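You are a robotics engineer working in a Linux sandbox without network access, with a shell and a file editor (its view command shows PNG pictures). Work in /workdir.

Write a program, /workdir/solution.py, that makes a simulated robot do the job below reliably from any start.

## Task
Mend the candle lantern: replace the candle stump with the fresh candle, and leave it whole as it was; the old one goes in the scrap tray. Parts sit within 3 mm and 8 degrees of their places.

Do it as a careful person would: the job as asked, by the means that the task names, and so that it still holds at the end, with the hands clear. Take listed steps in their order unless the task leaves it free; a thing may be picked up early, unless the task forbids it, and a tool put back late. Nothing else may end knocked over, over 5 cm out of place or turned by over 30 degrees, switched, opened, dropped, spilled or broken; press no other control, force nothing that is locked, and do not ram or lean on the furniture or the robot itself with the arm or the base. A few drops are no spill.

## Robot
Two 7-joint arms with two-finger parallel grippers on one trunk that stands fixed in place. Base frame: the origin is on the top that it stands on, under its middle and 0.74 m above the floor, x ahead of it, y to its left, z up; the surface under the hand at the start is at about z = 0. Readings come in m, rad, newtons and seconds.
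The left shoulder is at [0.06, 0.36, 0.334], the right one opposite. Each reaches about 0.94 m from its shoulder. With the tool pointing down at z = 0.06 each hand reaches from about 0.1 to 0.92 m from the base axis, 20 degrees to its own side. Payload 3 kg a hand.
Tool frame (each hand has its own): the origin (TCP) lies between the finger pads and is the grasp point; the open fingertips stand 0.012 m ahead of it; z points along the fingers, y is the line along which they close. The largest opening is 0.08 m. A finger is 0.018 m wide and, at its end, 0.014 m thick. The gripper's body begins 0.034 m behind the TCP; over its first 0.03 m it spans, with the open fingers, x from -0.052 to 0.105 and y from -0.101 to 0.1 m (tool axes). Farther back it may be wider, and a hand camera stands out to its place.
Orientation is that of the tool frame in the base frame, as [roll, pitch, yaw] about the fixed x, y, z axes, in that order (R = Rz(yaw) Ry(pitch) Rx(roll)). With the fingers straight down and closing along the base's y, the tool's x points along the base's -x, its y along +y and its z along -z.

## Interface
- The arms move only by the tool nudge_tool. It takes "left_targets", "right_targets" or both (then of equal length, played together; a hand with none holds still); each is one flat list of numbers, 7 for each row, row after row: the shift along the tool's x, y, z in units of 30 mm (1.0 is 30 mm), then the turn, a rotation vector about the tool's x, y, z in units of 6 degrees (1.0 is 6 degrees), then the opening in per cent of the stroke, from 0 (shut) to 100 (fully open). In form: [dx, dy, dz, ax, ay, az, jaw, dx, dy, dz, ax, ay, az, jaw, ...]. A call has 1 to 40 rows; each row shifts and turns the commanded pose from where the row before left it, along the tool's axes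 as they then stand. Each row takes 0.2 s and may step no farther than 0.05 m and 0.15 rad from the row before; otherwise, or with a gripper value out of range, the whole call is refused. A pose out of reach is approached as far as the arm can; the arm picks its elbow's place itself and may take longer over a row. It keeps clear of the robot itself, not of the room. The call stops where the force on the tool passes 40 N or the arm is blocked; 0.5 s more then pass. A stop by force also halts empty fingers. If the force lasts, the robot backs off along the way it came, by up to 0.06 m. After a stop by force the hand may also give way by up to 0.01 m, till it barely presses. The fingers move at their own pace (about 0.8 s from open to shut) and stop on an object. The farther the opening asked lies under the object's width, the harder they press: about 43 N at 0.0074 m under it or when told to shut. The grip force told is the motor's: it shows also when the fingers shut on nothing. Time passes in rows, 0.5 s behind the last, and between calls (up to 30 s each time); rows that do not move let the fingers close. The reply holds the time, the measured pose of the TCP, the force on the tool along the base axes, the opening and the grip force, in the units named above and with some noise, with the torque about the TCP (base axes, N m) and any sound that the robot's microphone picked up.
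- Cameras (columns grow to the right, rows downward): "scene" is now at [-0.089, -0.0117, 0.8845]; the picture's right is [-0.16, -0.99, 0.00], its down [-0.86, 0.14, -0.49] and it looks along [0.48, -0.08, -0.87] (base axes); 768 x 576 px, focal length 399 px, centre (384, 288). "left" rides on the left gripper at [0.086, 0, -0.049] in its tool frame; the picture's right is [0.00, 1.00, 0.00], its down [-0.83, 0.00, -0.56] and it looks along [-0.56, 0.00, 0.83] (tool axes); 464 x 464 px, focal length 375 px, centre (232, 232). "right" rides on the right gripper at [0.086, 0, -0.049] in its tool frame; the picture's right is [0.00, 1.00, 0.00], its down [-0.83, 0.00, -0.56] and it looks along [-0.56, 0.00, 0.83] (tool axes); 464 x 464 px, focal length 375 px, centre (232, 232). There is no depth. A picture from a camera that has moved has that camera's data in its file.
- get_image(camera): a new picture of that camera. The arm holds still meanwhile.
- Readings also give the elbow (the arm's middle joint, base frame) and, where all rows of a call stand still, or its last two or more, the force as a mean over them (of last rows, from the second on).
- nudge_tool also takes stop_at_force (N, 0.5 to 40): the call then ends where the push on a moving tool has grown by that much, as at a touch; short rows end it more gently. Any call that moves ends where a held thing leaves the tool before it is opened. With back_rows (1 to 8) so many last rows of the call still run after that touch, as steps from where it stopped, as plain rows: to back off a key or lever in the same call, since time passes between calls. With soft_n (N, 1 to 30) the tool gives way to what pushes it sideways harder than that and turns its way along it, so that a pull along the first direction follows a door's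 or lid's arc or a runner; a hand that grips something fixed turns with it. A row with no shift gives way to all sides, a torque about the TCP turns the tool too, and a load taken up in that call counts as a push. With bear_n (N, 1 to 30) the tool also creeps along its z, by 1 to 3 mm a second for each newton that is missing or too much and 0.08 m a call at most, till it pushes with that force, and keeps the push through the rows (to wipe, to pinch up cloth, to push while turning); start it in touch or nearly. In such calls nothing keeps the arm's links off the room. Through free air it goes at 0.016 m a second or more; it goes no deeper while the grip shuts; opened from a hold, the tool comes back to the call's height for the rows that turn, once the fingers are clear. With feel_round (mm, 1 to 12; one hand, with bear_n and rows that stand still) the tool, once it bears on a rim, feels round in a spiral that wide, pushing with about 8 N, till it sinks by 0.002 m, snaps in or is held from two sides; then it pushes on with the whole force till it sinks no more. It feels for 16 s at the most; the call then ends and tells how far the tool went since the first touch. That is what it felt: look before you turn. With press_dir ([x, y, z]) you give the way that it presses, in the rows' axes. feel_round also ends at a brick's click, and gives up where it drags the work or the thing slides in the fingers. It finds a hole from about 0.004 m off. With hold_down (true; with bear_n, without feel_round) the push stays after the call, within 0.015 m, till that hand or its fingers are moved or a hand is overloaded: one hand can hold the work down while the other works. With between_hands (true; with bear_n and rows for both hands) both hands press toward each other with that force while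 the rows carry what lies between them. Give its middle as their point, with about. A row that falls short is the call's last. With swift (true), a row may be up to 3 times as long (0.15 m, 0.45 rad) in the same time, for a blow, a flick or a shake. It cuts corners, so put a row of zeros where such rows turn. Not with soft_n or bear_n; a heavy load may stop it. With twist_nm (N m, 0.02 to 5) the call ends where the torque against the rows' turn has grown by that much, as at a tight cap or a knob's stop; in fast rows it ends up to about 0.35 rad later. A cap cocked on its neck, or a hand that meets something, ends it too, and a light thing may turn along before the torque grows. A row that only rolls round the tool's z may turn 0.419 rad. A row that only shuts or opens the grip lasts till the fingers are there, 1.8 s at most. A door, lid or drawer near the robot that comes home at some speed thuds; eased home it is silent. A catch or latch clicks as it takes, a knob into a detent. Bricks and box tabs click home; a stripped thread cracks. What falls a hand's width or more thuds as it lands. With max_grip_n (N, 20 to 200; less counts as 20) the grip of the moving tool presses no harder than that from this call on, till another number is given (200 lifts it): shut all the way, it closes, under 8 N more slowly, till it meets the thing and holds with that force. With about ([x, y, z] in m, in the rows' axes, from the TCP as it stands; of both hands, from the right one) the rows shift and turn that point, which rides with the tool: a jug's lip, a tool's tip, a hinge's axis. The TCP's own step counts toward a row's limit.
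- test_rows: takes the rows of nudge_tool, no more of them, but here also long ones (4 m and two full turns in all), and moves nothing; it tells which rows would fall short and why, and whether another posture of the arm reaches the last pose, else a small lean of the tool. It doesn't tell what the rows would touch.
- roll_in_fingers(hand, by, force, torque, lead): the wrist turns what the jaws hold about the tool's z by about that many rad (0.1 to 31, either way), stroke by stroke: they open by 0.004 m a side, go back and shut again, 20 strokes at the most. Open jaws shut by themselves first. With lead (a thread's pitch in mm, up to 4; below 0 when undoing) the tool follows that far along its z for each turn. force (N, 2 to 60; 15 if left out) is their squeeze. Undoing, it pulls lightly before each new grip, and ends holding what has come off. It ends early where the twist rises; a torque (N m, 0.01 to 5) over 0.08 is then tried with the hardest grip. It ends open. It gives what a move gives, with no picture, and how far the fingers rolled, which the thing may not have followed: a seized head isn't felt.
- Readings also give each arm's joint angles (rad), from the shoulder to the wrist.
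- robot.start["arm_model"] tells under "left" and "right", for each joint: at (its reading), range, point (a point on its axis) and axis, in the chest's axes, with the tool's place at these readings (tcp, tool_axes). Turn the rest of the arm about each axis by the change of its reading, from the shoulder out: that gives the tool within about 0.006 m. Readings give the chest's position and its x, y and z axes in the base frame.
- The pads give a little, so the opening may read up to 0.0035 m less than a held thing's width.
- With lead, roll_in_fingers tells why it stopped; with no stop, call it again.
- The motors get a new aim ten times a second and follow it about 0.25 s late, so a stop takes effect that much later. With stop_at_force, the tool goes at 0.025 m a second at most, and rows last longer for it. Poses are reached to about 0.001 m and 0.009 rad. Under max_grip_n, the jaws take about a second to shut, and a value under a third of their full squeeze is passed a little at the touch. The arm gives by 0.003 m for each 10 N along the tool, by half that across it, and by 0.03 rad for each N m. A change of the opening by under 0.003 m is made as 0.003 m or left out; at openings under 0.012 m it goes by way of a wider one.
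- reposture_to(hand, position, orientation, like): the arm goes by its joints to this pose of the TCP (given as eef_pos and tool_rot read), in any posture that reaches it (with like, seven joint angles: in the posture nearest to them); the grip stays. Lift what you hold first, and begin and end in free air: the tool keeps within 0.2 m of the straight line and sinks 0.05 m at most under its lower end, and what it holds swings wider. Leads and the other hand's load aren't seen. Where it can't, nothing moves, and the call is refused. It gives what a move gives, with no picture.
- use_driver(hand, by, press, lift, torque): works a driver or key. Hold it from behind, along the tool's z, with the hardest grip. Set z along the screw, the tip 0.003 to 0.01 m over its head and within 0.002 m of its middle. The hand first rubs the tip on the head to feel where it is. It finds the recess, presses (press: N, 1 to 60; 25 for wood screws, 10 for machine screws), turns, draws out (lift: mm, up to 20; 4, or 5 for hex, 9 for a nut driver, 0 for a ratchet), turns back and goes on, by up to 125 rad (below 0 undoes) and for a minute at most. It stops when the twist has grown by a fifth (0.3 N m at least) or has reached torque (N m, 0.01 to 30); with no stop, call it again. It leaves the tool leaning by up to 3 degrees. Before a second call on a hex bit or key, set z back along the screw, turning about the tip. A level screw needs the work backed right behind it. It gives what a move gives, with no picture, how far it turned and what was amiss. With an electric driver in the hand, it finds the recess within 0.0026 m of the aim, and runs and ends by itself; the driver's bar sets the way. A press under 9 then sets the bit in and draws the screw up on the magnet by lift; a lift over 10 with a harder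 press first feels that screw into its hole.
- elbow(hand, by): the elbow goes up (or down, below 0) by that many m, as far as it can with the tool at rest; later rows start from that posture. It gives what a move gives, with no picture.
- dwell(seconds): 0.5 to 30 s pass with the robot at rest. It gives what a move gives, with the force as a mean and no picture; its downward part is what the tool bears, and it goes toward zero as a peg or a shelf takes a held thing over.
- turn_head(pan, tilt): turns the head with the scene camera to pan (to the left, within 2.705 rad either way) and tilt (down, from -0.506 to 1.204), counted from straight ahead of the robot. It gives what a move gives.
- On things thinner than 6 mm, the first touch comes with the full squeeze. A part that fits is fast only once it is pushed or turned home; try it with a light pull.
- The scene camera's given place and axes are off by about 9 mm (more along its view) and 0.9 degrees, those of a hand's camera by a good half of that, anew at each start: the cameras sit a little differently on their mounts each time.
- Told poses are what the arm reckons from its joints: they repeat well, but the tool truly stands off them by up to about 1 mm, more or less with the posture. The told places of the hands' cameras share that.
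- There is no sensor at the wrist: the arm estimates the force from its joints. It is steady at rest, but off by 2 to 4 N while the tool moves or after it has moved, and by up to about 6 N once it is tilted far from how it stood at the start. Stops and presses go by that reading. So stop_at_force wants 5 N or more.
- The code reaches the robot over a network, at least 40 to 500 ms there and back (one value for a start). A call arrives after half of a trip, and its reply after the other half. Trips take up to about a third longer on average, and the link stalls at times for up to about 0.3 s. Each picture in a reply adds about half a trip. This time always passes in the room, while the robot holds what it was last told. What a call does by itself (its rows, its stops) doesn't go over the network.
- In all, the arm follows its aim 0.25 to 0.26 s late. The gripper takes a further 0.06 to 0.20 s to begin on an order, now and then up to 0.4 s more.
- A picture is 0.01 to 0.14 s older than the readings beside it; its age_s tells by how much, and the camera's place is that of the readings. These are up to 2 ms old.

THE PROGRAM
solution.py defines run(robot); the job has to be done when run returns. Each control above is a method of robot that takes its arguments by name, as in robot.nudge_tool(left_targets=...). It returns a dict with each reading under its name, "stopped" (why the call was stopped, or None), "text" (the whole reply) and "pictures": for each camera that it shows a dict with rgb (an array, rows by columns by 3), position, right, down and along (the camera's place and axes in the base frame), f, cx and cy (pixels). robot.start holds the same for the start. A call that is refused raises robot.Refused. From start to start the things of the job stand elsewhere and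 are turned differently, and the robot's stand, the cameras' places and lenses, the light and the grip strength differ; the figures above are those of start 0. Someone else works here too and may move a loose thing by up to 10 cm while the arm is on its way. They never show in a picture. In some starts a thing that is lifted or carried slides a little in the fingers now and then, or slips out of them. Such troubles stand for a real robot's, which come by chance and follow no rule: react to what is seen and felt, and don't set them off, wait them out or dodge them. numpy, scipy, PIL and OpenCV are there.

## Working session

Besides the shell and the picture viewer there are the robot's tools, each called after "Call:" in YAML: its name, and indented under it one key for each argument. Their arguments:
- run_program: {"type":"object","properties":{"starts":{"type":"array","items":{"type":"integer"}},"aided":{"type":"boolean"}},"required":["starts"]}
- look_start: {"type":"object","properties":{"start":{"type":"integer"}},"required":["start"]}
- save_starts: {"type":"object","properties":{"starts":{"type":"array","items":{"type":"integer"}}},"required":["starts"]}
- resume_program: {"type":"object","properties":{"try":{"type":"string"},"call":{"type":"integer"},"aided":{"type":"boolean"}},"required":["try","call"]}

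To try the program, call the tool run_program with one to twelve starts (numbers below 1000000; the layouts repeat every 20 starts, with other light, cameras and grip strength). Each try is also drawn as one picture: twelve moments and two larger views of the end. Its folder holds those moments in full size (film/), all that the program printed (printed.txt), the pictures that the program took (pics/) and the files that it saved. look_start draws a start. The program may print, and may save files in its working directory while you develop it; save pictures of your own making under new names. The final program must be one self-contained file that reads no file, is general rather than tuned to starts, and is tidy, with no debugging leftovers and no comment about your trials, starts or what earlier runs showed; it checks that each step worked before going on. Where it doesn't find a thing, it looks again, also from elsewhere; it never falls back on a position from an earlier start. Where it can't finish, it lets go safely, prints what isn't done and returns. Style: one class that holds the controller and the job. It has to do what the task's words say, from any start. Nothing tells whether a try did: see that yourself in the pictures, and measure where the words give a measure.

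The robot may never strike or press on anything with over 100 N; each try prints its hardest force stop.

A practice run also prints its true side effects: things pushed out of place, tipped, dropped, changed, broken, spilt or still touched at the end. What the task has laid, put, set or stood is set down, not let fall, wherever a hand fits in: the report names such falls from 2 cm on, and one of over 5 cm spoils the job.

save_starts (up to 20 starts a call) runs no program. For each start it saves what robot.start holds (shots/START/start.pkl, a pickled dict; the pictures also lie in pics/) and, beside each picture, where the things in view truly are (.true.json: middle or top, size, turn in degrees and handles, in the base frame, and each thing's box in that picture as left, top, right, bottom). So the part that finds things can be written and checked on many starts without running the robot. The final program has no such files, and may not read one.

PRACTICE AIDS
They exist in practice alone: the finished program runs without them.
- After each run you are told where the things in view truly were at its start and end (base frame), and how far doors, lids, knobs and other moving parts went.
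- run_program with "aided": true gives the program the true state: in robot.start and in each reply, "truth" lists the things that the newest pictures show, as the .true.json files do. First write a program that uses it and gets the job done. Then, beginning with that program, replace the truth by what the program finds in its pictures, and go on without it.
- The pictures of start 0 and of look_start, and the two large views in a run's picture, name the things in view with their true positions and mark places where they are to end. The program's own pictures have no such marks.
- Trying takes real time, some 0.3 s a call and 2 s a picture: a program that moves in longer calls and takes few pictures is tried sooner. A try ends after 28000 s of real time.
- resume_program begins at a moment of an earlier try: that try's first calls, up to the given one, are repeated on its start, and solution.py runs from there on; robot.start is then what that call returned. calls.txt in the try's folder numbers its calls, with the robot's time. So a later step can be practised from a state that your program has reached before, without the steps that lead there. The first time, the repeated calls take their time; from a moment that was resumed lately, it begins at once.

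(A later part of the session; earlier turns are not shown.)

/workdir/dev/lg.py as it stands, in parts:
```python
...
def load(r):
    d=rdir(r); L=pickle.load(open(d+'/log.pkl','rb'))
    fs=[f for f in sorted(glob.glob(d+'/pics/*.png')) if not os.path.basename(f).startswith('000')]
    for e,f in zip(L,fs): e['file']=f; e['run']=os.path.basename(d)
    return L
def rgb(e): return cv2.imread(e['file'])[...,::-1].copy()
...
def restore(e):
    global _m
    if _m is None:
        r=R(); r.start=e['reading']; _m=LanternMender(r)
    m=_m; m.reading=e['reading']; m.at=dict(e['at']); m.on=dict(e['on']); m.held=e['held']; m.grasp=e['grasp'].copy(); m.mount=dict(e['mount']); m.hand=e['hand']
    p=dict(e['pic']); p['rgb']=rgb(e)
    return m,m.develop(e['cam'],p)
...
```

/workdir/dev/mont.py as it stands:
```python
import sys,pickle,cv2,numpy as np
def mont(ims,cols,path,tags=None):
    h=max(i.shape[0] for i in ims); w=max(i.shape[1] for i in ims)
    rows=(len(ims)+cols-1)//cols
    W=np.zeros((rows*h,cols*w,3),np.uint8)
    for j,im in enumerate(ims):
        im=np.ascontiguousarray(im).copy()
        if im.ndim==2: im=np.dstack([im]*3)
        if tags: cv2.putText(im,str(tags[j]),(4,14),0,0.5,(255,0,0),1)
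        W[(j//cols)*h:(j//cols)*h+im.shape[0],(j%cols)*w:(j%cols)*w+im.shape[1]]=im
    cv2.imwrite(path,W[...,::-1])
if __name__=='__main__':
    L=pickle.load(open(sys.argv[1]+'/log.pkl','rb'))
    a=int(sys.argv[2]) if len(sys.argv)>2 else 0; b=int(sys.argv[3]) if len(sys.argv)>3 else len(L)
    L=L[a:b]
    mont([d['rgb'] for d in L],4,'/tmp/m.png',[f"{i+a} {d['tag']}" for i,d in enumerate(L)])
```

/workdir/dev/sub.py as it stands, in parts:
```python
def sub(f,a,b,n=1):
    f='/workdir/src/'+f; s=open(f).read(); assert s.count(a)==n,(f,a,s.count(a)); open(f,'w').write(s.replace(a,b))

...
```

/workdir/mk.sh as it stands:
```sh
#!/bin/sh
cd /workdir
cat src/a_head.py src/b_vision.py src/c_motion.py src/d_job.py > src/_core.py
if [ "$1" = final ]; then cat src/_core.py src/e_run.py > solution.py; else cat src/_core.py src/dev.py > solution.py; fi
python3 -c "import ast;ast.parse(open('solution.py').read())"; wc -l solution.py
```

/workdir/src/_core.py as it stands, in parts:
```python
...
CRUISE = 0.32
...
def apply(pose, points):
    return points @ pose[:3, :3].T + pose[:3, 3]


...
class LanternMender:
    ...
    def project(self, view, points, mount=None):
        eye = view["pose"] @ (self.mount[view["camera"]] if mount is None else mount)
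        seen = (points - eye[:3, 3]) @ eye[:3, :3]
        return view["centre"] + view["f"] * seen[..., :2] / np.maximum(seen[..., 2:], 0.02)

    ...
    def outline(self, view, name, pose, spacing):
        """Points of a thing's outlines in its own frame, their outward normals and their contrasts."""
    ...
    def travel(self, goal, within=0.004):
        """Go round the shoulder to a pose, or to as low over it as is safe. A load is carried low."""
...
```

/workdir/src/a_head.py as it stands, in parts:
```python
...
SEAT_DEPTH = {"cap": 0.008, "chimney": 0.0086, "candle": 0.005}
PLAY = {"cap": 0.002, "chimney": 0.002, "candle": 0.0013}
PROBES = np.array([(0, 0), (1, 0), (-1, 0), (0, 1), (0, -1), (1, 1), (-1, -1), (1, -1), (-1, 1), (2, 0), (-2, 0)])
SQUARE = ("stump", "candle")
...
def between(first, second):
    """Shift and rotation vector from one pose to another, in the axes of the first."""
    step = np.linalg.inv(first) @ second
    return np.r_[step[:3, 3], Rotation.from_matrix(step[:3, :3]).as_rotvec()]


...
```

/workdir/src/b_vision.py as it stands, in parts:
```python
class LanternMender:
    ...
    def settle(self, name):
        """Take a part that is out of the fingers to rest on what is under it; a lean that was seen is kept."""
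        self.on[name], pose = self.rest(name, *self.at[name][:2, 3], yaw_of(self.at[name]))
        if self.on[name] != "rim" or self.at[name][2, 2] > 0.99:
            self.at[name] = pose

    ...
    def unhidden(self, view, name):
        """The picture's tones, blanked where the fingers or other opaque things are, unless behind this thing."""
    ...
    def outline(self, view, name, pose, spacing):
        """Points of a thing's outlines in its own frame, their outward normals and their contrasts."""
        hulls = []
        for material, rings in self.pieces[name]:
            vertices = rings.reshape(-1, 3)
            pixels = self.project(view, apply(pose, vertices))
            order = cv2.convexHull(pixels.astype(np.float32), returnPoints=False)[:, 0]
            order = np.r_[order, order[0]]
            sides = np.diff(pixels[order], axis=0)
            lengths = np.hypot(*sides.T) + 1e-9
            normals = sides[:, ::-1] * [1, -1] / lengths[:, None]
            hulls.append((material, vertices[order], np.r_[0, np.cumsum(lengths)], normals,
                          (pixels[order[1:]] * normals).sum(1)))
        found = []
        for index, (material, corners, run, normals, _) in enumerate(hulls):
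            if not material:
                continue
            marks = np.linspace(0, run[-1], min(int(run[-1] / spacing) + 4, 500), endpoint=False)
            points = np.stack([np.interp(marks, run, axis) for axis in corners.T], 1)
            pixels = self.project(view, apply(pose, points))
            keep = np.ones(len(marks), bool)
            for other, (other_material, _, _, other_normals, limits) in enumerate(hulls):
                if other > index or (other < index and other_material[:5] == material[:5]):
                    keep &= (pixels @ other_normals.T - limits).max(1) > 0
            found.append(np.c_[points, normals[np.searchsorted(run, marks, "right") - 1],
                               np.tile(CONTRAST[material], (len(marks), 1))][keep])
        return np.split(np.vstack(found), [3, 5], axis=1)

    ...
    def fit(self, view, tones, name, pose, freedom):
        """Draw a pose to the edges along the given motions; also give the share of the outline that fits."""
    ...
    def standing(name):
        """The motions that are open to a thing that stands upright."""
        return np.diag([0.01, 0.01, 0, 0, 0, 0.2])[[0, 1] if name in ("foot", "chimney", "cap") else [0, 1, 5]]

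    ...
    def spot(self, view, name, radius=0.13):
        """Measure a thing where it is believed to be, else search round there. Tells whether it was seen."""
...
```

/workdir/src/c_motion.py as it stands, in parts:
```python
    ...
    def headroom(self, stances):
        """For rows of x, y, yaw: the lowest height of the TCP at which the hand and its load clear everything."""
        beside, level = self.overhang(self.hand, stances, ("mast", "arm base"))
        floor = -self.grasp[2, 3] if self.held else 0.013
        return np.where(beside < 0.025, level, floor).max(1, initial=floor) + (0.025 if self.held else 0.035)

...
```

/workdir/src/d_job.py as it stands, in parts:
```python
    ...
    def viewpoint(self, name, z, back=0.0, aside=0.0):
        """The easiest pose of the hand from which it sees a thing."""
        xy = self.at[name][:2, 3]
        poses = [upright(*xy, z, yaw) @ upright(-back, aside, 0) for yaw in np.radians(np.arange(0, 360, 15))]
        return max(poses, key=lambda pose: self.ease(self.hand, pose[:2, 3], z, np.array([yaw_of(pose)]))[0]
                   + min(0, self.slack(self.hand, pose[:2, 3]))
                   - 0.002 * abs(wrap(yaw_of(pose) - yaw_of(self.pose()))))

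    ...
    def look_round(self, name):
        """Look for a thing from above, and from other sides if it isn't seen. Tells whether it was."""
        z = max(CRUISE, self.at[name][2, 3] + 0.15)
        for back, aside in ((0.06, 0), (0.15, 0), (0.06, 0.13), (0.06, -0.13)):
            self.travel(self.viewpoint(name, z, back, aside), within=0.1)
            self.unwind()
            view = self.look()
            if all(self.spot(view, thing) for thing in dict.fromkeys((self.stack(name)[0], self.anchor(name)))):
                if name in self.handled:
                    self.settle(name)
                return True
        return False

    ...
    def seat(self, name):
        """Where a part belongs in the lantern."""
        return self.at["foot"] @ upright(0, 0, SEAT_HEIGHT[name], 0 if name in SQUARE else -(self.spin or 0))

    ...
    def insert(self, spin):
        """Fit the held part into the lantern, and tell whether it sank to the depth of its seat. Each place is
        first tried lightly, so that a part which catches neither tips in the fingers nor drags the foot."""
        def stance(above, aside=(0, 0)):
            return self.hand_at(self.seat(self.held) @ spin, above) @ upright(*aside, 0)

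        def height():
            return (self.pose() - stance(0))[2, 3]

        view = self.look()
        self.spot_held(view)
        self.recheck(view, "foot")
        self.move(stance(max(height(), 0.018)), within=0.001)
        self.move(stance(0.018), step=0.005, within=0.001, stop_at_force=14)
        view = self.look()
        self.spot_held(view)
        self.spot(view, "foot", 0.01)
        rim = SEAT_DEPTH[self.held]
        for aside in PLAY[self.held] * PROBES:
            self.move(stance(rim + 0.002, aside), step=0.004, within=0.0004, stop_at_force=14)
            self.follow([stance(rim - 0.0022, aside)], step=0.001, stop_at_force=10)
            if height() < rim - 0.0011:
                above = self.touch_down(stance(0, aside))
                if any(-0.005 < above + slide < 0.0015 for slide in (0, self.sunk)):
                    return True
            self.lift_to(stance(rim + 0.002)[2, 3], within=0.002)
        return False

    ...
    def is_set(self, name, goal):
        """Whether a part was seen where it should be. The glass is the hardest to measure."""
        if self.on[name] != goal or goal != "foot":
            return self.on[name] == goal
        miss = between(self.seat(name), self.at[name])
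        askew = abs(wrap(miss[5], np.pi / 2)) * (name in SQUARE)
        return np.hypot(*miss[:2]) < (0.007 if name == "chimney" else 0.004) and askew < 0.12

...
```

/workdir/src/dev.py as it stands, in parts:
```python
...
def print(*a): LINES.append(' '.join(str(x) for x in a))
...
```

```bash
cd /workdir && awk '/== candle/{f=1} f' runs/022_start129/dev.txt | cut -c1-190 | head -44; grep "^==" runs/022_start129/dev.txt
```

```text
== candle -> foot call 99 t=200.5 real 110
   [101] ['look_round', 'find'] spot candle True [0.85] err [-0.6 -0.9  0. ] yaw 0.4 tilt 0.0/0 z=0.320
   [104] ['pick', 'pick'] spot candle True [0.95] err [-0.6  0.6 -0. ] yaw -0.0 tilt 0.0/0 z=0.112
   [107] ['pick', 'pick'] spot candle True [0.89] err [-0.2  0.7 -0. ] yaw 0.1 tilt 0.0/0 z=0.038
   [113] held candle [0.85, 0.85, 0.5, 0.51, 0.51] d=[0. 0. 0.] err [-0.4  1.  -0.7] yaw -0.0 tilt 0.0/0 gap 0.05
   [113] picked  candle left gap 0.05 [  0.    0.  -37.9] q [ 0.6  0.1 -0.1  2.9  0.   0.2 -0.3]
   [115] held candle [0.75, 0.74, 0.74, 0.31, 0.32] d=[0.  1.1 0. ] err [0.1 0.6 1.1] yaw -0.2 tilt 0.4/0 gap 0.05
   [115] ['insert', 'insert'] spot foot True [0.92] err [-0.1  0.7 -0.5] yaw -0.1 tilt 0.0/0 z=0.088
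   [118] held candle [0.6, 0.6, 0.4, 0.28, 0.4] d=[ 0.  -1.2  0. ] err [0.1 0.7 0.4] yaw -0.1 tilt 0.3/0 gap 0.05
   [118] ['insert', 'insert'] spot foot True [0.93] err [-0.1  0.6 -0.5] yaw 0.2 tilt 0.0/0 z=0.072
   [123] probe candle [-0.4  0.2  0.1] FREE
   [125] touch 0.3 candle err [ -0.5   1.6 -17.7] yaw 0.0 tilt 0.3/0 at [354.8  17.6  53.9] xy off [-0.3 -0.1]
   [130] ['look_round', 'find'] spot foot True [0.86] err [-0.4 -0.1 -0.5] yaw 0.2 tilt 0.0/0 z=0.320
   [130] ['look_round', 'find'] spot candle True [0.48, 0.47, 0.47, 0.47, 0.28, 0.47, 0.44, 0.62, 0.48] err [-2.9  5.2  5.7] yaw -0.5 tilt 4.9/0 z=0.320
   [133] ['pick', 'pick'] spot candle True [0.42, 0.55, 0.55, 0.25, 0.29, 0.84, 0.56, 0.51, 0.47] err [-0.9  0.4 -0. ] yaw -0.2 tilt 0.0/0 z=0.131
   [139] held candle [0.73, 0.72, 0.34, 0.36, 0.72] d=[ 0.  -0.2  0. ] err [-0.4 -0.2 -0.4] yaw -0.2 tilt 0.2/0 gap 0.05
   [139] picked  candle left gap 0.05 [  0.7  -0.2 -38.2] q [ 1.1  0.2 -0.2  2.6  0.1  0.4 -1. ]
   [141] held candle [0.83, 0.83, 0.83, 0.49, 0.21] d=[0.  0.5 0. ] err [-0.3  0.7  0.4] yaw -0.3 tilt 0.3/1 gap 0.05
   [143] touch 0.2 candle err [ -0.1   0.5 -24.8] yaw -0.3 tilt 0.2/1 at [399.3 400.8  38.2] xy off [2.  0.1]
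   [148] ['look_round', 'find'] spot candle True [0.8] err [-1.3  0.  -0. ] yaw -1.4 tilt 0.0/0 z=0.320
   [151] ['pick', 'pick'] spot candle True [0.94] err [-1.2  0.7  0. ] yaw -0.2 tilt 0.0/0 z=0.113
   [154] ['pick', 'pick'] spot candle True [0.9] err [-0.6  1.3  0. ] yaw 0.1 tilt 0.0/0 z=0.038
   [159] held candle [0.81, 0.81, 0.51, 0.52, 0.51] d=[ 0. -0.  0.] err [-0.1  0.3 -0.8] yaw 0.3 tilt 0.0/0 gap 0.05
   [159] picked  candle left gap 0.05 [  0.   -0.  -37.9] q [ 0.6  0.2 -0.6  2.9  0.5  0.2 -1.2]
   [161] held candle [0.73, 0.71, 0.3, 0.27, 0.3] d=[0.  0.3 0. ] err [ 0.8  1.1 -0.5] yaw -0.4 tilt 0.3/0 gap 0.05
   [161] ['insert', 'insert'] spot foot True [0.93] err [-0.2  0.8 -0.5] yaw -0.0 tilt 0.0/0 z=0.087
   [164] held candle [0.4, 0.4, 0.42, 0.22, 0.21] d=[0. 0. 0.] err [ 0.1  1.  -0.2] yaw 0.1 tilt 0.2/0 gap 0.05
   [164] ['insert', 'insert'] spot foot True [0.94] err [ 0.1  0.8 -0.5] yaw -0.0 tilt 0.0/0 z=0.072
   [169] probe candle [-0.3  0.3  0.3] FREE
   [171] touch 0.1 candle err [  0.2   1.7 -17.9] yaw 0.1 tilt 0.2/0 at [355.   17.6  53.9] xy off [0.1 0.8]
   [176] ['look_round', 'find'] spot foot True [0.86] err [-0.7 -0.1 -0.5] yaw -0.0 tilt 0.0/0 z=0.320
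   [176] ['look_round', 'find'] spot candle True [0.44, 0.43, 0.42, 0.43, 0.33, 0.61, 0.44, 0.44, 0.41] err [-2.9  4.7  5.7] yaw -0.5 tilt 4.9/0 z=0.320
   [179] ['pick', 'pick'] spot candle True [0.53, 0.54, 0.49, 0.54, 0.28, 0.79, 0.36, 0.44, 0.41] err [-0.5  0.4  0. ] yaw -0.0 tilt 0.0/0 z=0.131
   [186] held candle [0.71, 0.71, 0.34, 0.71, 0.33] d=[ 0.  -0.7  0. ] err [ 0.   0.8 -0.3] yaw 0.1 tilt 0.1/0 gap 0.05
   [186] picked  candle left gap 0.05 [ -0.4  -0.7 -38. ] q [ 1.7  0.3 -0.8  2.5  0.6  0.4 -1.4]
   [188] held candle [0.85, 0.87, 0.51, 0.52, 0.5] d=[0.  0.2 0. ] err [-0.6  0.7  0.3] yaw 0.3 tilt 0.6/0 gap 0.05
   [190] touch 0.0 candle err [ -0.8   0.3 -25. ] yaw 0.2 tilt 0.1/0 at [400.3 400.5  38. ] xy off [ 0.3 -0.1]
   [196] ['look_round', 'find'] spot candle True [0.83] err [-0.5  0.7 -0. ] yaw -1.0 tilt 0.0/0 z=0.320
   [199] ['pick', 'pick'] spot candle True [0.94] err [-0.8  1.1 -0. ] yaw 0.3 tilt 0.0/0 z=0.113
   [202] ['pick', 'pick'] spot candle True [0.91] err [-0.6  1.1 -0. ] yaw 0.5 tilt 0.0/0 z=0.038
   [207] held candle [0.87, 0.87, 0.54, 0.55, 0.53] d=[ 0. -0.  0.] err [-1.1  0.3 -0.1] yaw 0.3 tilt 0.1/0 gap 0.05
   [207] picked  candle left gap 0.05 [ -0.3  -0.  -37.7] q [-0.2  0.1  0.1  2.9 -0.1  0.1 -0.8]
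   [209] held candle [0.75, 0.73, 0.74, 0.44, 0.35] d=[0.  0.4 0. ] err [-0.6  0.8  0.2] yaw 0.3 tilt 0.3/0 gap 0.05
   [209] ['insert', 'insert'] spot foot True [0.91] err [-0.4  0.6 -0.5] yaw 0.3 tilt 0.0/0 z=0.089
== cap -> table call 8 t=27.5 real 41
== chimney -> table call 44 t=106.3 real 73
== stump -> tray call 71 t=151.4 real 90
== candle -> foot call 99 t=200.5 real 110
```

```bash
cd /workdir && awk '/== candle/{f=1} f' runs/022_start133/dev.txt | cut -c1-190 | head -64; grep "^==" runs/022_start133/dev.txt
```

```text
== candle -> foot call 101 t=185.8 real 105
   [108] ['calibrate', 'find'] spot foot True [0.92] err [-5.9 -0.  -0.5] yaw -0.6 tilt 0.0/0 z=0.361
   mount 1 1 right [-0.   0.5 -2.5 -0.6  0.   0. ] err [-6.1  0.1 -0.5] yaw -0.6 tilt 0.0/0
   mount 2 2 right [ 1.7  1.2 -0.8 -6.9  0.  -1. ] err [-6.4  4.7 -0.5] yaw -0.6 tilt 0.0/0
   mount 3 3 right [ -3.1  -2.8  -2.5 -10.8  -4.4  -1.7] err [-0.5  0.6 -0.5] yaw -0.6 tilt 0.0/0
   mount 4 4 right [ -2.5  -2.8  -2.3 -10.3  -6.   -1.5] err [-0.3  0.4 -0.5] yaw -0.6 tilt 0.0/0
   mount 5 5 right [ -2.7  -2.8  -2.1 -10.1  -5.5  -1.8] err [-0.5  0.4 -0.5] yaw -0.6 tilt 0.0/0
   mount 6 6 right [ -2.5  -3.   -2.2 -10.2  -6.1  -1.7] err [-0.4  0.2 -0.5] yaw -0.6 tilt 0.0/0
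   mount 6 6 right [ -2.5  -3.   -2.2 -10.2  -6.1  -1.7] err [-0.4  0.2 -0.5] yaw -0.6 tilt 0.0/0
   [122] ['look_round', 'find'] spot candle True [0.77] err [-1.6  0.2 -0. ] yaw -0.3 tilt 0.0/0 z=0.320
   [125] ['pick', 'pick'] spot candle True [0.88] err [-1.2  0.3 -0. ] yaw -0.3 tilt 0.0/0 z=0.112
   [128] ['pick', 'pick'] spot candle True [0.71] err [-0.9  0.8 -0. ] yaw -0.4 tilt 0.0/0 z=0.038
   [134] held candle [0.36, 0.53, 0.54, 0.54, 0.36] d=[  0.    0.3 -19.2] err [ 0.3 -0.7  2.4] yaw -0.2 tilt 0.0/0 gap 0.0498
   [134] picked SLID candle right gap 0.0498 [ -0.2   0.3 -57.4] q [ 0.8  0.6  0.5  2.1 -0.5  0.5 -0.5]
   [137] held candle [0.77, 0.78, 0.78, 0.47, 0.77] d=[ 0.   0.5 -0.9] err [-1.  -0.2  1.3] yaw 0.2 tilt 0.2/0 gap 0.0498
   [137] ['insert', 'insert'] spot foot True [0.86] err [-0.6 -0.5 -0.5] yaw -0.8 tilt 0.0/0 z=0.108
   [140] held candle [0.8, 0.8, 0.53, 0.53, 0.79] d=[ 0.  -0.1  0.9] err [-0.5 -0.4  1.7] yaw -0.7 tilt 0.3/0 gap 0.0498
   [140] ['insert', 'insert'] spot foot True [0.82] err [-0.5 -0.1 -0.5] yaw -0.6 tilt 0.0/0 z=0.092
   [145] probe candle [ 0.1 -0.2  0.5] FREE
   [149] touch 2.2 candle err [ -0.7  -0.1 -14.7] yaw -0.7 tilt 0.3/0 at [308.2 -39.9  73.5] xy off [-0.1  0. ]
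   [155] probe candle [-0.1 -0.1  1.2] CAUGHT
   [162] probe candle [1.  0.2 3.2] CAUGHT
   [169] probe candle [-0.2  0.6  4.5] CAUGHT
   [176] probe candle [0.1 0.6 3.2] CAUGHT
   [183] probe candle [ 0.7 -0.1  4.4] CAUGHT
   [190] probe candle [0.1 0.1 3.4] CAUGHT
   [197] probe candle [1.3 0.3 1. ] FREE
   [201] touch 2.6 candle err [  1.3   2.5 -14.4] yaw -0.6 tilt 0.5/0 at [309.6 -38.7  73.5] xy off [0.2 1.2]
   [208] probe candle [ 0.2 -0.2  4.6] CAUGHT
   [215] probe candle [-0.1 -0.   4.3] CAUGHT
   [222] probe candle [-0.3 -0.3  4.4] CAUGHT
The candle doesn't sink into its seat; taking a new grip.
   [225] !!! TRUE SLIDE candle [ -0.5   0.4 -26.9] -> [ -0.1   0.7 -32.9] yaw 0 tilt 2 1 hand [310.5 144.1  81.9] gap 0.0498
   [226] held candle [0.92, 0.92, 0.92, 0.93, 0.52] d=[ 0.   0.  -6.5] err [-0. -0.  1.] yaw -0.5 tilt 0.2/1 gap 0.0498
   [228] touch 1.7 candle err [  0.7  -0.4 -15.3] yaw -0.5 tilt 0.2/1 at [309.6 143.7  63.9] xy off [ 1.7 -0. ]
   [233] ['look_round', 'find'] spot candle True [0.9] err [-0.7  0.4 -0. ] yaw -0.9 tilt 0.0/0 z=0.320
   [236] ['pick', 'pick'] spot candle True [0.92] err [-0.4  0.1 -0. ] yaw -0.4 tilt 0.0/0 z=0.113
   [239] ['pick', 'pick'] spot candle True [0.8] err [-0.2  1.2 -0. ] yaw -0.4 tilt 0.0/0 z=0.037
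   [244] held candle [0.76, 0.76, 0.76, 0.76, 0.31] d=[0.  0.4 0. ] err [-0.8  1.6  0.1] yaw -0.4 tilt 0.1/0 gap 0.0499
   [244] picked  candle right gap 0.0499 [  0.4   0.4 -37.9] q [ 0.7  0.6  0.4  2.1 -0.4  0.5 -0.1]
   [246] held candle [0.75, 0.75, 0.33, 0.33, 0.34] d=[0.  0.1 0. ] err [-0.6  1.  -0.2] yaw -0.5 tilt 0.4/0 gap 0.0499
   [246] ['insert', 'insert'] spot foot True [0.87] err [-1.  -0.3 -0.5] yaw -0.1 tilt 0.0/0 z=0.088
   [250] held candle [0.77, 0.77, 0.77, 0.46, 0.44] d=[ 0.  -0.1  0. ] err [-0.6  1.5 -0.6] yaw 0.1 tilt 0.2/0 gap 0.0499
   [250] ['insert', 'insert'] spot foot True [0.89] err [-0.9 -0.4 -0.5] yaw 0.7 tilt 0.0/0 z=0.072
   [255] probe candle [ 0.  -0.4  1.8] CAUGHT
   [261] probe candle [-0.4  0.3  0.2] FREE
   [263] touch -0.0 candle err [ -0.8   3.  -19. ] yaw 0.9 tilt 0.1/0 at [309.6 -38.5  53.9] xy off [0. 0.]
   [268] ['look_round', 'find'] spot foot True [0.82] err [-0.8 -0.7 -0.5] yaw 0.7 tilt 0.0/0 z=0.321
   [268] ['look_round', 'find'] spot candle True [0.49, 0.49, 0.49, 0.49, 0.33, 0.49, 0.44, 0.43, 0.49] err [-0.9 -1.2  0. ] yaw 0.3 tilt 0.0/0 z=0.321
== chimney -> foot call 268 t=410.3 real 189
   [274] ['look_round', 'find'] spot chimney True [0.92] err [-0.8  0.9 -0.5] yaw 3.9 tilt 0.0/0 z=0.321
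   [277] ['pick', 'pick'] spot chimney True [0.95] err [-0.9  0.7 -0.5] yaw 3.9 tilt 0.0/0 z=0.225
   [280] ['pick', 'pick'] spot chimney True [0.86] err [-0.6  0.8 -0.5] yaw 3.9 tilt 0.0/0 z=0.157
   [285] held chimney [0.81, 0.71, 0.81, 0.72, 0.71] d=[0. 0. 0.] err [-0.1 -0.1  0.4] yaw 3.9 tilt 0.1/0 gap 0.0529
   [285] picked  chimney left gap 0.0529 [   0.    0. -157.] q [-0.4 -0.4 -0.   2.9 -0.   0.6 -0.7]
   [286] !!! TRUE MOVE candle [310. -39.  48.] -> [307. -84.  50.] yaw 0 tilt 0 90 hand [309.8 -39.9 260.6] gap 0.0528
   [286] !!! TRUE SLIDE chimney [  0.1   0.2 -69.9] -> [ -0.3   0.1 -94.6] yaw -1 tilt 0 0 hand [309.8 -39.9 260.6] gap 0.0528
   [287] held chimney [0.26, 0.58, 0.56, 0.58, 0.6] d=[  0.    0.  -24.5] err [ 0.3 -0.1  0.6] yaw 5.1 tilt 0.3/0 gap 0.0528
   [287] ['insert', 'insert'] spot foot True [0.85] err [-0.9 -0.3 -0.5] yaw 0.7 tilt 0.0/0 z=0.261
   insert raised
Bringing the chimney to the foot: the left hand was stopped on its way.
   [294] held chimney [0.66, 0.66, 0.66, 0.67, 0.63] d=[ 0.   0.  -0.6] err [ 0.3 -0.  -0.5] yaw 4.5 tilt 0.2/0 gap 0.0528
   [294] ['insert', 'insert'] spot foot True [0.85] err [-0.9 -0.1 -0.5] yaw 0.7 tilt 0.0/0 z=0.285
   insert raised
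== cap -> table call 8 t=25.2 real 38
== chimney -> table call 48 t=101.8 real 73
== stump -> tray call 72 t=136.5 real 88
== candle -> foot call 101 t=185.8 real 105
== chimney -> foot call 268 t=410.3 real 189
```

```bash
cd /workdir && awk '/== candle/{f=1} f' runs/022_start131/dev.txt | cut -c1-170 | head -42; cat dev/pv.py
```

```text
== candle -> foot call 100 t=185.7 real 117
   [109] ['calibrate', 'find'] spot foot True [0.52, 0.53, 0.53, 0.53, 0.53] err [-0.4  8.7 -0.5] yaw -0.5 tilt 0.0/0 z=0.363
   mount 1 1 right [ 0.   1.7 -8.5 -1.9  0.1  0.1] err [-1.3  7.3 -0.5] yaw -0.5 tilt 0.0/0
   mount 2 2 right [ -0.3   2.8 -11.3  -2.2  -2.1  -1.2] err [ 0.3  7.5 -0.5] yaw -0.5 tilt 0.0/0
   mount 3 3 right [  0.2  -2.7 -15.2  -1.2  -5.9  -4.7] err [ 0.2  0.2 -0.5] yaw -0.5 tilt 0.0/0
   mount 4 4 right [  1.   -2.7 -15.3  -0.7  -8.4  -4.3] err [ 0.4 -0.2 -0.5] yaw -0.5 tilt 0.0/0
   mount 5 5 right [  1.2  -2.6 -15.1  -0.2  -8.9  -3.5] err [ 0.3 -0.3 -0.5] yaw -0.5 tilt 0.0/0
   mount 6 6 right [  1.3  -2.7 -15.2  -0.2  -9.2  -3.5] err [ 0.4 -0.4 -0.5] yaw -0.5 tilt 0.0/0
   mount 6 6 right [  1.3  -2.7 -15.2  -0.2  -9.2  -3.5] err [ 0.4 -0.4 -0.5] yaw -0.5 tilt 0.0/0
   [124] ['look_round', 'find'] spot candle True [0.89] err [-0.2  1.1  0. ] yaw -0.5 tilt 0.0/0 z=0.320
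   [128] ['pick', 'pick'] spot candle True [0.92] err [0.7 0.2 0. ] yaw -0.4 tilt 0.0/0 z=0.113
   [131] ['pick', 'pick'] spot candle True [0.91] err [1.3 0.4 0. ] yaw -0.6 tilt 0.0/0 z=0.038
   [136] held candle [0.84, 0.84, 0.84, 0.84, 0.51] d=[ 0.  -0.5  0. ] err [0.8 0.7 0.5] yaw -0.5 tilt 0.1/0 gap 0.0499
   [136] picked  candle right gap 0.0499 [  0.1  -0.5 -37.8] q [ 1.3  0.6 -0.1  2.   0.1  0.6  0.2]
   [138] held candle [0.74, 0.74, 0.45, 0.31, 0.44] d=[0.  0.2 0. ] err [ 0.6 -0.2  0.1] yaw -0.4 tilt 0.1/0 gap 0.0499
   [138] ['insert', 'insert'] spot foot True [0.96] err [ 0.4 -0.2 -0.5] yaw -0.3 tilt 0.0/0 z=0.087
   [141] held candle [0.66, 0.62, 0.62, 0.25, 0.25] d=[0. 0. 0.] err [ 0.8 -0.3  0.4] yaw -0.4 tilt 0.1/0 gap 0.0499
   [141] ['insert', 'insert'] spot foot True [0.96] err [ 0.4 -0.2 -0.5] yaw -0.7 tilt 0.0/0 z=0.071
   [147] probe candle [-0.2  0.2  2.4] CAUGHT
   [153] probe candle [0.3 0.3 2. ] CAUGHT
   [159] probe candle [0.3 0.3 1.9] CAUGHT
   [165] probe candle [-0.2  0.1  2.1] CAUGHT
   [171] probe candle [0.3 0.3 1.9] CAUGHT
   [176] probe candle [-0.2  0.6  2.2] CAUGHT
   [182] probe candle [0.5 0.2 2.2] CAUGHT
   [188] probe candle [-0.   0.5  2.1] CAUGHT
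   [194] probe candle [0.1 0.7 2.1] CAUGHT
   [200] probe candle [0.1 0.  2.1] CAUGHT
   [206] probe candle [0.3 0.  2. ] CAUGHT
The candle doesn't sink into its seat; taking a new grip.
   [211] held candle [0.77, 0.76, 0.77, 0.79, 0.8] d=[ 0.  -0.5  0. ] err [0.1 1.2 0.3] yaw 0.1 tilt 0.4/0 gap 0.0499
   [213] touch -0.1 candle err [  0.7   1.1 -25.1] yaw 0.5 tilt 0.0/0 at [225.7 140.1  37.8] xy off [1.4 0.8]
   [218] ['look_round', 'find'] spot candle True [0.88] err [ 0.8 -0.5  0. ] yaw -0.0 tilt 0.0/0 z=0.320
   [221] ['pick', 'pick'] spot candle True [0.79] err [0.8 0.2 0. ] yaw 0.3 tilt 0.0/0 z=0.112
   [225] ['pick', 'pick'] spot candle True [0.87] err [1.1 0.5 0. ] yaw -0.3 tilt 0.0/0 z=0.038
   [230] held candle [0.81, 0.81, 0.81, 0.81, 0.81] d=[ 0.  -0.7  0. ] err [0.7 0.9 0.1] yaw -0.3 tilt 0.0/0 gap 0.0499
   [230] picked  candle right gap 0.0499 [  0.5  -0.7 -38. ] q [ 1.1  0.4  0.1  2.3 -0.1  0.4 -0.7]
   [232] held candle [0.67, 0.67, 0.67, 0.35, 0.34] d=[0.  0.4 0. ] err [ 0.4 -0.2 -0.3] yaw -0.3 tilt 0.1/0 gap 0.0499
   [232] ['insert', 'insert'] spot foot True [0.95] err [ 0.6 -0.  -0.5] yaw -0.1 tilt 0.0/0 z=0.089
   [235] held candle [0.7, 0.71, 0.47, 0.4, 0.41] d=[ 0.  -0.1  0. ] err [0.4 0.2 0.4] yaw -0.3 tilt 0.0/0 gap 0.0499
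   [235] ['insert', 'insert'] spot foot True [0.96] err [ 0.4 -0.3 -0.5] yaw -0.8 tilt 0.0/0 z=0.072
   [240] probe candle [-0.5 -0.6  0. ] FREE
# python3 dev/pv.py RUN n n n : pictures with the beliefs before (blue) and after (red) the picture
import sys; sys.path.insert(0,'/workdir/dev')
from lg import *
L=load(sys.argv[1]); ims=[]; lab=[]; k=float(os.environ.get('K',1))
for a in sys.argv[2:]:
    i=int(np.argmin([abs(e['n']-int(a)) for e in L])); e=L[i]; nxt=L[min(i+1,len(L)-1)]
    m,v=restore(e); im=cv2.resize(rgb(e),None,fx=k,fy=k,interpolation=cv2.INTER_CUBIC)
    for name in e['at']:
        if name=='leaflet': continue
        for src,col in ((e,(0,80,255)),(nxt,(255,0,0))):
            p=src['at'][name] if name!=nxt['held'] else m.pose()@nxt['grasp']
            if name==e['held'] and name!=nxt['held']: p=e['at'][name]
            if ((p[:3,3]-v['pose'][:3,3])@v['pose'][:3,2])<0.02: continue
            try: pts,nn,c=m.outline(v,name,p,8)
            except Exception: continue
            for u in ((m.project(v,apply(p,pts))+.5)*k-.5).clip(-999,9999): cv2.circle(im,(int(u[0]*16+.5),int(u[1]*16+.5)),12,col,-1,cv2.LINE_AA,4)
    ims.append(im); lab.append(f"{e['n']} {e['where'][0]}")
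mont(ims,min(len(ims),3),'/tmp/m.png',lab)
```

```bash
cd /workdir && cat > dev/ins.py <<'E'
import pickle,glob,re,sys,numpy as np
np.set_printoptions(precision=1, suppress=True, linewidth=200)
from scipy.spatial.transform import Rotation as R
rows=[]
for d in sorted(sum([glob.glob(f'runs/{r}_start*') for r in sys.argv[1:]],[])):
    try: L=pickle.load(open(d+'/log.pkl','rb'))
    except Exception: continue
    T=open(d+'/dev.txt').read()
    pr=[(int(m[1]),m[3],m[2]) for m in re.finditer(r'\[(\d+)\] probe candle \[(.*?)\] (\w+)',T)]
    for i,e in enumerate(L):
        if e['held']=='candle' and e['where'][0]=='insert' and L[i-1]['where'][0]=='insert' and 'foot' in e['truth'] and 'candle' in e['truth']:
            nxt=L[i+1]['n'] if i+1<len(L) else 9999
            p=[q for q in pr if e['n']<q[0]<nxt]
            if not p: continue
            f,c=e['truth']['foot'],e['truth']['candle']
            rows.append(((c['yaw']-f['yaw']+45)%360-45, d[5:], e['n'], e['hand'], (np.array(c['centre'])-f['centre'])[:2]*1000, c['tilt'], ''.join(q[1][0] for q in p), p[0][2], round(f['yaw'])))
for r in sorted(rows,key=lambda r:r[0]): print(f'{r[0]:.1f}',*r[1:])
E
timeout 200 python3 dev/ins.py 019 022
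```

```text
-1.0 019_start111 142 right [0. 0.] 0 CCCCF  0.2 -0.1  2.1 -19
0.0 022_start129 213 left [ 1. -1.] 0 F 0.8 0.2 0.2 -13
90.0 022_start129 260 left [0. 0.] 0 F -0.2  0.1 -0.1 -13
90.0 022_start131 141 right [0. 0.] 0 CCCCCCCCCCC -0.2  0.2  2.4 -19
90.0 022_start131 235 right [0. 0.] 0 F -0.5 -0.6  0.  -19
90.0 022_start135 149 right [0. 0.] 0 F -0.  -0.1 -0.7 -25
180.0 019_start106 138 right [ 1. -1.] 0 CF  0.2 -0.   1.8 -50
180.0 019_start109 123 left [0. 0.] 0 F -0.1 -0.6 -0.5 -13
180.0 019_start112 121 left [0. 1.] 0 CF -0.2 -0.1  2.1 -98
180.0 022_start126 158 right [0. 0.] 0 F 0.1 0.1 0.2 -50
180.0 022_start129 118 left [ 0. -1.] 0 F -0.4  0.2  0.1 -13
180.0 022_start129 356 left [0. 1.] 0 F -0.   0.4  0.5 -13
180.0 022_start132 116 left [0. 0.] 0 CF  0.1 -0.5  2.  -98
180.0 022_start132 172 left [0. 0.] 0 F  0.2  0.3 -0.4 -98
180.0 022_start132 264 left [0. 0.] 0 F  0.5 -0.3  0.6 -98
180.0 022_start137 122 left [0. 1.] 0 F -0.2  0.2  0.5 -32
181.0 022_start132 217 left [0. 0.] 1 F  0.5 -0.1  0.3 -98
269.0 022_start134 136 left [0. 0.] 0 F  0.6  0.2 -0.3 -84
270.0 019_start107 117 left [-1.  0.] 0 F -0.2 -0.5 -0.1 -102
270.0 019_start107 146 left [0. 1.] 0 F 0.1 0.  0.1 -102
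270.0 019_start113 141 right [ 1. -1.] 0 F  0.  -0.   0.5 -93
270.0 022_start128 123 right [0. 0.] 0 F -0.4  0.6 -0.3 -97
270.0 022_start128 172 right [1. 0.] 0 F -0.5  0.1  0.5 -97
270.0 022_start129 164 left [0. 0.] 0 F -0.3  0.3  0.3 -13
270.0 022_start129 403 left [0. 0.] 0 F  0.  -0.1 -0.4 -13
270.0 022_start130 122 left [1. 0.] 0 F  0.3 -0.7  0.1 -114
270.0 022_start133 140 right [0. 0.] 0 FCCCCCCFCCC  0.1 -0.2  0.5 -93
270.0 022_start133 250 right [ 0. -2.] 0 CF  0.  -0.4  1.8 -94
270.0 022_start136 179 right [0. 0.] 0 F -0.1 -0.   0.1 -114
270.0 022_start136 226 right [1. 0.] 0 F 0.4 0.4 0.3 -114
271.0 019_start108 144 right [ 0. -1.] 0 F  0.2 -0.4  0.2 -97
271.0 019_start110 134 left [0. 0.] 0 F -0.4 -0.5  0.3 -114
```

```bash
cd /workdir && cat dev/lg.py && python3 - <<'E'
import sys; sys.path.insert(0,'/workdir/dev')
from lg import *
ims=[];lab=[]
for run,n in (('022_start129',130),('022_start132',None),('022_start133',268)):
    L=load('runs/'+run)
    i=[k for k,e in enumerate(L) if (e['n']==n if n else e['on']['candle']=='foot')][0]
    e=L[i]; m,v=restore(e); k=4
    c=m.project(v,e['at']['foot'][:3,3]+[0,0,.03]); x0,y0=(c-55).astype(int)
    im=cv2.resize(rgb(e),None,fx=k,fy=k,interpolation=cv2.INTER_CUBIC)
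    for src,col in ((e,(0,80,255)),(L[i+1],(255,0,0))):
        p=src['at']['candle']; pts,nn,cc=m.outline(v,'candle',p,3)
        for u in ((m.project(v,apply(p,pts))+.5)*k-.5): cv2.circle(im,(int(u[0]*16+.5),int(u[1]*16+.5)),14,col,-1,cv2.LINE_AA,4)
    ims.append(im[y0*k:(y0+110)*k,x0*k:(x0+110)*k].copy()); lab.append(run)
mont(ims,3,'/tmp/m.png',lab)
E
```

```text
import sys,glob,pickle,cv2,numpy as np,os
sys.path.insert(0,'/workdir/dev')
from mont import mont
exec(open('/workdir/src/_core.py').read())
np.set_printoptions(precision=2, suppress=True, linewidth=200)
NM = {'foot': 'lantern foot', 'candle': 'fresh candle', 'tray': 'scrap tray', 'leaflet': 'leaflet', 'cap': 'smoke cap', 'chimney': 'glass chimney', 'stump': 'candle stump'}
HH = {'foot': .0125, 'candle': .032, 'leaflet': .133, 'cap': .026, 'chimney': .0875, 'stump': .029, 'tray': .004}
def rdir(r): return r if os.path.isdir(str(r)) else glob.glob(f'/workdir/runs/{int(r):03d}_*')[0]
def load(r):
    d=rdir(r); L=pickle.load(open(d+'/log.pkl','rb'))
    fs=[f for f in sorted(glob.glob(d+'/pics/*.png')) if not os.path.basename(f).startswith('000')]
    for e,f in zip(L,fs): e['file']=f; e['run']=os.path.basename(d)
    return L
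def rgb(e): return cv2.imread(e['file'])[...,::-1].copy()
class R: pass
_m=None
def restore(e):
    global _m
    if _m is None:
        r=R(); r.start=e['reading']; _m=LanternMender(r)
    m=_m; m.reading=e['reading']; m.at=dict(e['at']); m.on=dict(e['on']); m.held=e['held']; m.grasp=e['grasp'].copy(); m.mount=dict(e['mount']); m.hand=e['hand']
    p=dict(e['pic']); p['rgb']=rgb(e)
    return m,m.develop(e['cam'],p)
def draw(im,m,v,name,pose,col=(255,0,0)):
    pts,n,c=m.outline(v,name,pose,4)
    for u in m.project(v,apply(pose,pts)):
        if (u>=0).all() and u[0]<im.shape[1]-1 and u[1]<im.shape[0]-1: im[int(u[1]+.5),int(u[0]+.5)]=col
if __name__=='__main__':
    L=load(sys.argv[1]); a=int(sys.argv[2]) if len(sys.argv)>2 else 0; b=int(sys.argv[3]) if len(sys.argv)>3 else 9999
    L=[e for e in L if a<=e['n']<=b and (e['cam']!='scene' or a==b)]
    k=0.75 if len(L)>8 else 1
    mont([cv2.resize(rgb(e),None,fx=k,fy=k,interpolation=cv2.INTER_AREA) for e in L],min(len(L),5 if k<1 else 4),'/tmp/m.png',[f"{e['n']} {e['where'][0]}" for e in L])
```

View /tmp/m.png

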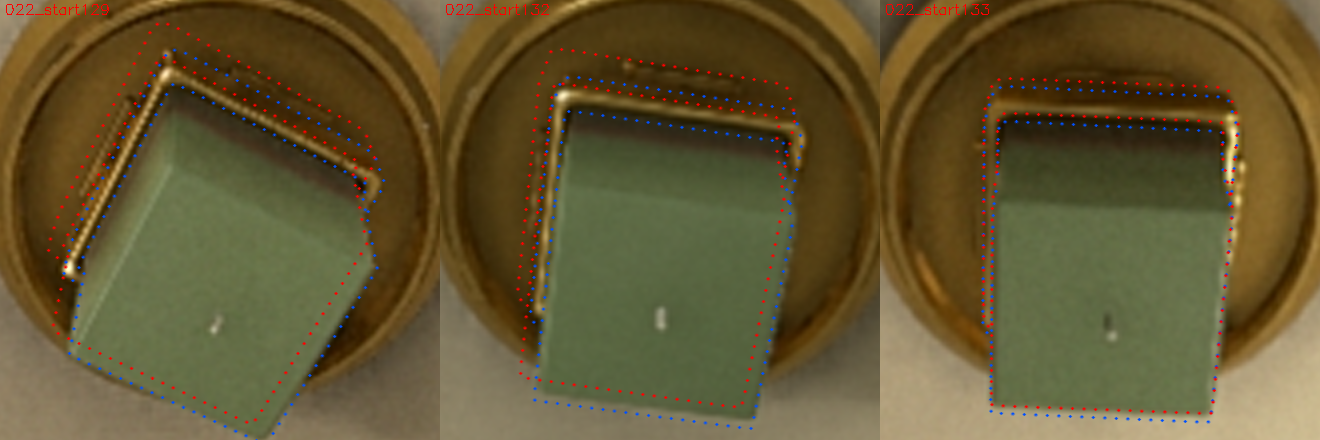

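```bash
cd /workdir && cp -r src src_bak4 && cat dev/sub.py && python3 - <<'E'
import sys; sys.path.insert(0,'/workdir/dev')
from sub import *
sub('a_head.py','''PLAY = {"cap": 0.002, "chimney": 0.002, "candle": 0.0013}
''','''CLEARANCE = {"cap": 0.024, "chimney": 0.034, "stump": 0.036, "candle": 0.036}  # over all that it could slide down
PLAY = {"cap": 0.002, "chimney": 0.002, "candle": 0.001}
''')
sub('b_vision.py','''        found = []
        for index, (material, corners, run, normals, _) in enumerate(hulls):
            if not material:
                continue
''','''        found, pan_on_brass = [], (name, self.on["candle"]) == ("candle", "foot")
        for index, (material, corners, run, normals, _) in enumerate(hulls):
            if not material or (material == "brass" and pan_on_brass):
                continue
''')
sub('c_motion.py','''+ (0.025 if self.held else 0.035)''','''+ CLEARANCE.get(self.held, 0.035)''')
sub('d_job.py','''if any(-0.005 < above + slide < 0.0015 for slide in (0, self.sunk)):''','''if any(-0.005 < above + slide < (0.003 if self.sunk else 0.0015) for slide in (0, self.sunk)):''')
E
./mk.sh; cat > dev/seatchk.py <<'E'
import sys; sys.path.insert(0,'/workdir/dev')
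from lg import *
for d in sorted(sum([glob.glob(f'/workdir/runs/{r}_start*') for r in sys.argv[1:]],[])):
    L=load(d)
    for i,e in enumerate(L):
        if e['on']['candle']=='foot' and e['where'][0]=='look_round' and L[i-1]['held']=='candle' and 'candle' in e['truth']:
            m,v=restore(e); m.handled={'candle','stump','chimney','cap'}
            m.spot(v,'foot'); sh=m.fit(v,m.unhidden(v,'candle'),'candle',m.at['candle'],m.standing('candle'))[1]
            ok=m.spot(v,'candle'); m.settle('candle'); m.spin=0
            print(d[-7:],e['n'],round(sh,2),ok,m.is_set('candle','foot'),between(m.seat('candle'),m.at['candle'])[:2]*1000)
E
timeout 500 python3 dev/seatchk.py 019 022
```

```text
def sub(f,a,b,n=1):
    f='/workdir/src/'+f; s=open(f).read(); assert s.count(a)==n,(f,a,s.count(a)); open(f,'w').write(s.replace(a,b))

def between(f,a,b,new):
    f='/workdir/src/'+f; s=open(f).read(); i=s.index(a); j=s.index(b,i) if b else len(s); open(f,'w').write(s[:i]+new+s[j:])
1095 solution.py
tart106 153 0.5 True True [-1.92 -2.66]
tart107 129 0.51 True False [-4.66  7.35]
tart107 158 0.51 True False [-3.32  4.76]
tart108 156 0.6 True True [ 0.25 -1.49]
tart109 135 0.5 True False [-5.73  5.58]
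tart110 147 0.62 True True [0.08 1.66]
tart111 173 0.62 True True [-0.2 -2. ]
tart112 134 0.56 True False [0.42 7.54]
tart113 153 0.63 True True [-0.13 -3.92]
tart126 170 0.43 True True [-2.55 -2.77]
tart128 135 0.64 True True [-1.05 -2.01]
tart128 184 0.61 True True [ 0.06 -1.76]
tart129 130 0.49 True False [-5.7   5.21]
tart129 176 0.51 True False [-6.29  6.1 ]
tart129 225 0.5 True False [-3.98  5.01]
tart129 272 0.47 True False [-4.81  3.95]
tart129 368 0.47 True False [-5.47  6.62]
tart130 135 0.64 True True [0.63 1.46]
tart131 247 0.64 True True [-0.44 -1.37]
tart132 136 0.62 True True [-0.65  1.42]
tart132 182 0.63 True True [-0.13  1.79]
tart132 229 0.61 True True [-0.46  1.12]
tart132 276 0.64 True True [-0.53  1.25]
tart133 268 0.62 True True [-0.45 -3.05]
tart134 147 0.5 True False [3.86 4.44]
tart135 161 0.51 True False [ 5.8 -2.3]
tart136 191 0.48 True False [ 3.48 -3.01]
tart136 239 0.47 True False [ 6.14 -3.49]
tart137 134 0.51 True True [-1.93  2.53]
```

```bash
cd /workdir && cp src_bak4/b_vision.py src/b_vision.py && python3 - <<'E'
import sys; sys.path.insert(0,'/workdir/dev')
from sub import *
sub('d_job.py','''        z = max(CRUISE, self.at[name][2, 3] + 0.15)
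        for back, aside in ((0.06, 0), (0.15, 0), (0.06, 0.13), (0.06, -0.13)):
            self.travel(self.viewpoint(name, z, back, aside), within=0.1)
''','''        z = max(CRUISE, self.at[name][2, 3] + 0.15)
        stances = [(z, 0.06, 0), (z, 0.15, 0), (z, 0.06, 0.13), (z, 0.06, -0.13)]
        if name == "candle" and self.on[name] == "foot":  # its brass pan is only made out from close by there
            stances.insert(0, (0.135, 0, 0))
        for stance in stances:
            self.travel(self.viewpoint(name, *stance), within=0.1)
''')
E
./mk.sh; cat > dev/seatchk.py <<'E'
import sys; sys.path.insert(0,'/workdir/dev')
from lg import *
for d in sorted(sum([glob.glob(f'/workdir/runs/{r}_start*') for r in sys.argv[1:]],[])):
    L=load(d)
    for i,e in enumerate(L):
        if i>2 and e['where'][0]=='pick' and L[i-1]['on']['candle']=='foot' and L[i-2]['held']=='candle' and 'candle' in e['truth'] and e['on']['candle']!='table' and e['on']['chimney']=='table' and e['reading'][e['hand']+'_eef_pos'][2]<0.2:
            m,v=restore(e); m.handled={'candle','stump','chimney','cap'}; m.on['candle']='foot'; m.at['candle']=L[i-1]['at']['candle']
            okf=m.spot(v,'foot'); sh=m.fit(v,m.unhidden(v,'candle'),'candle',m.at['candle'],m.standing('candle'))[1]
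            ok=m.spot(v,'candle'); m.settle('candle'); m.spin=0
            print(d[-7:],e['n'],okf,round(sh,2),ok,m.is_set('candle','foot'),between(m.seat('candle'),m.at['candle'])[:2]*1000)
E
timeout 500 python3 dev/seatchk.py 019 022
```

```text
1098 solution.py
tart107 132 True 0.79 True True [-0.58  0.39]
tart128 138 True 0.74 True True [-0.83 -0.39]
tart129 133 True 0.85 True True [-0.76 -0.39]
tart129 179 True 0.8 True True [-0.79  0.27]
tart129 228 True 0.79 True True [0.26 0.24]
tart129 275 True 0.84 True True [-0.6  -0.77]
tart129 371 True 0.81 True True [-0.81 -0.08]
tart132 139 True 0.76 True True [-0.06 -0.17]
tart132 185 True 0.72 True True [0.23 0.3 ]
tart132 232 True 0.74 True True [-0.04 -0.45]
tart136 194 True 0.71 True True [-0.22  0.05]
```

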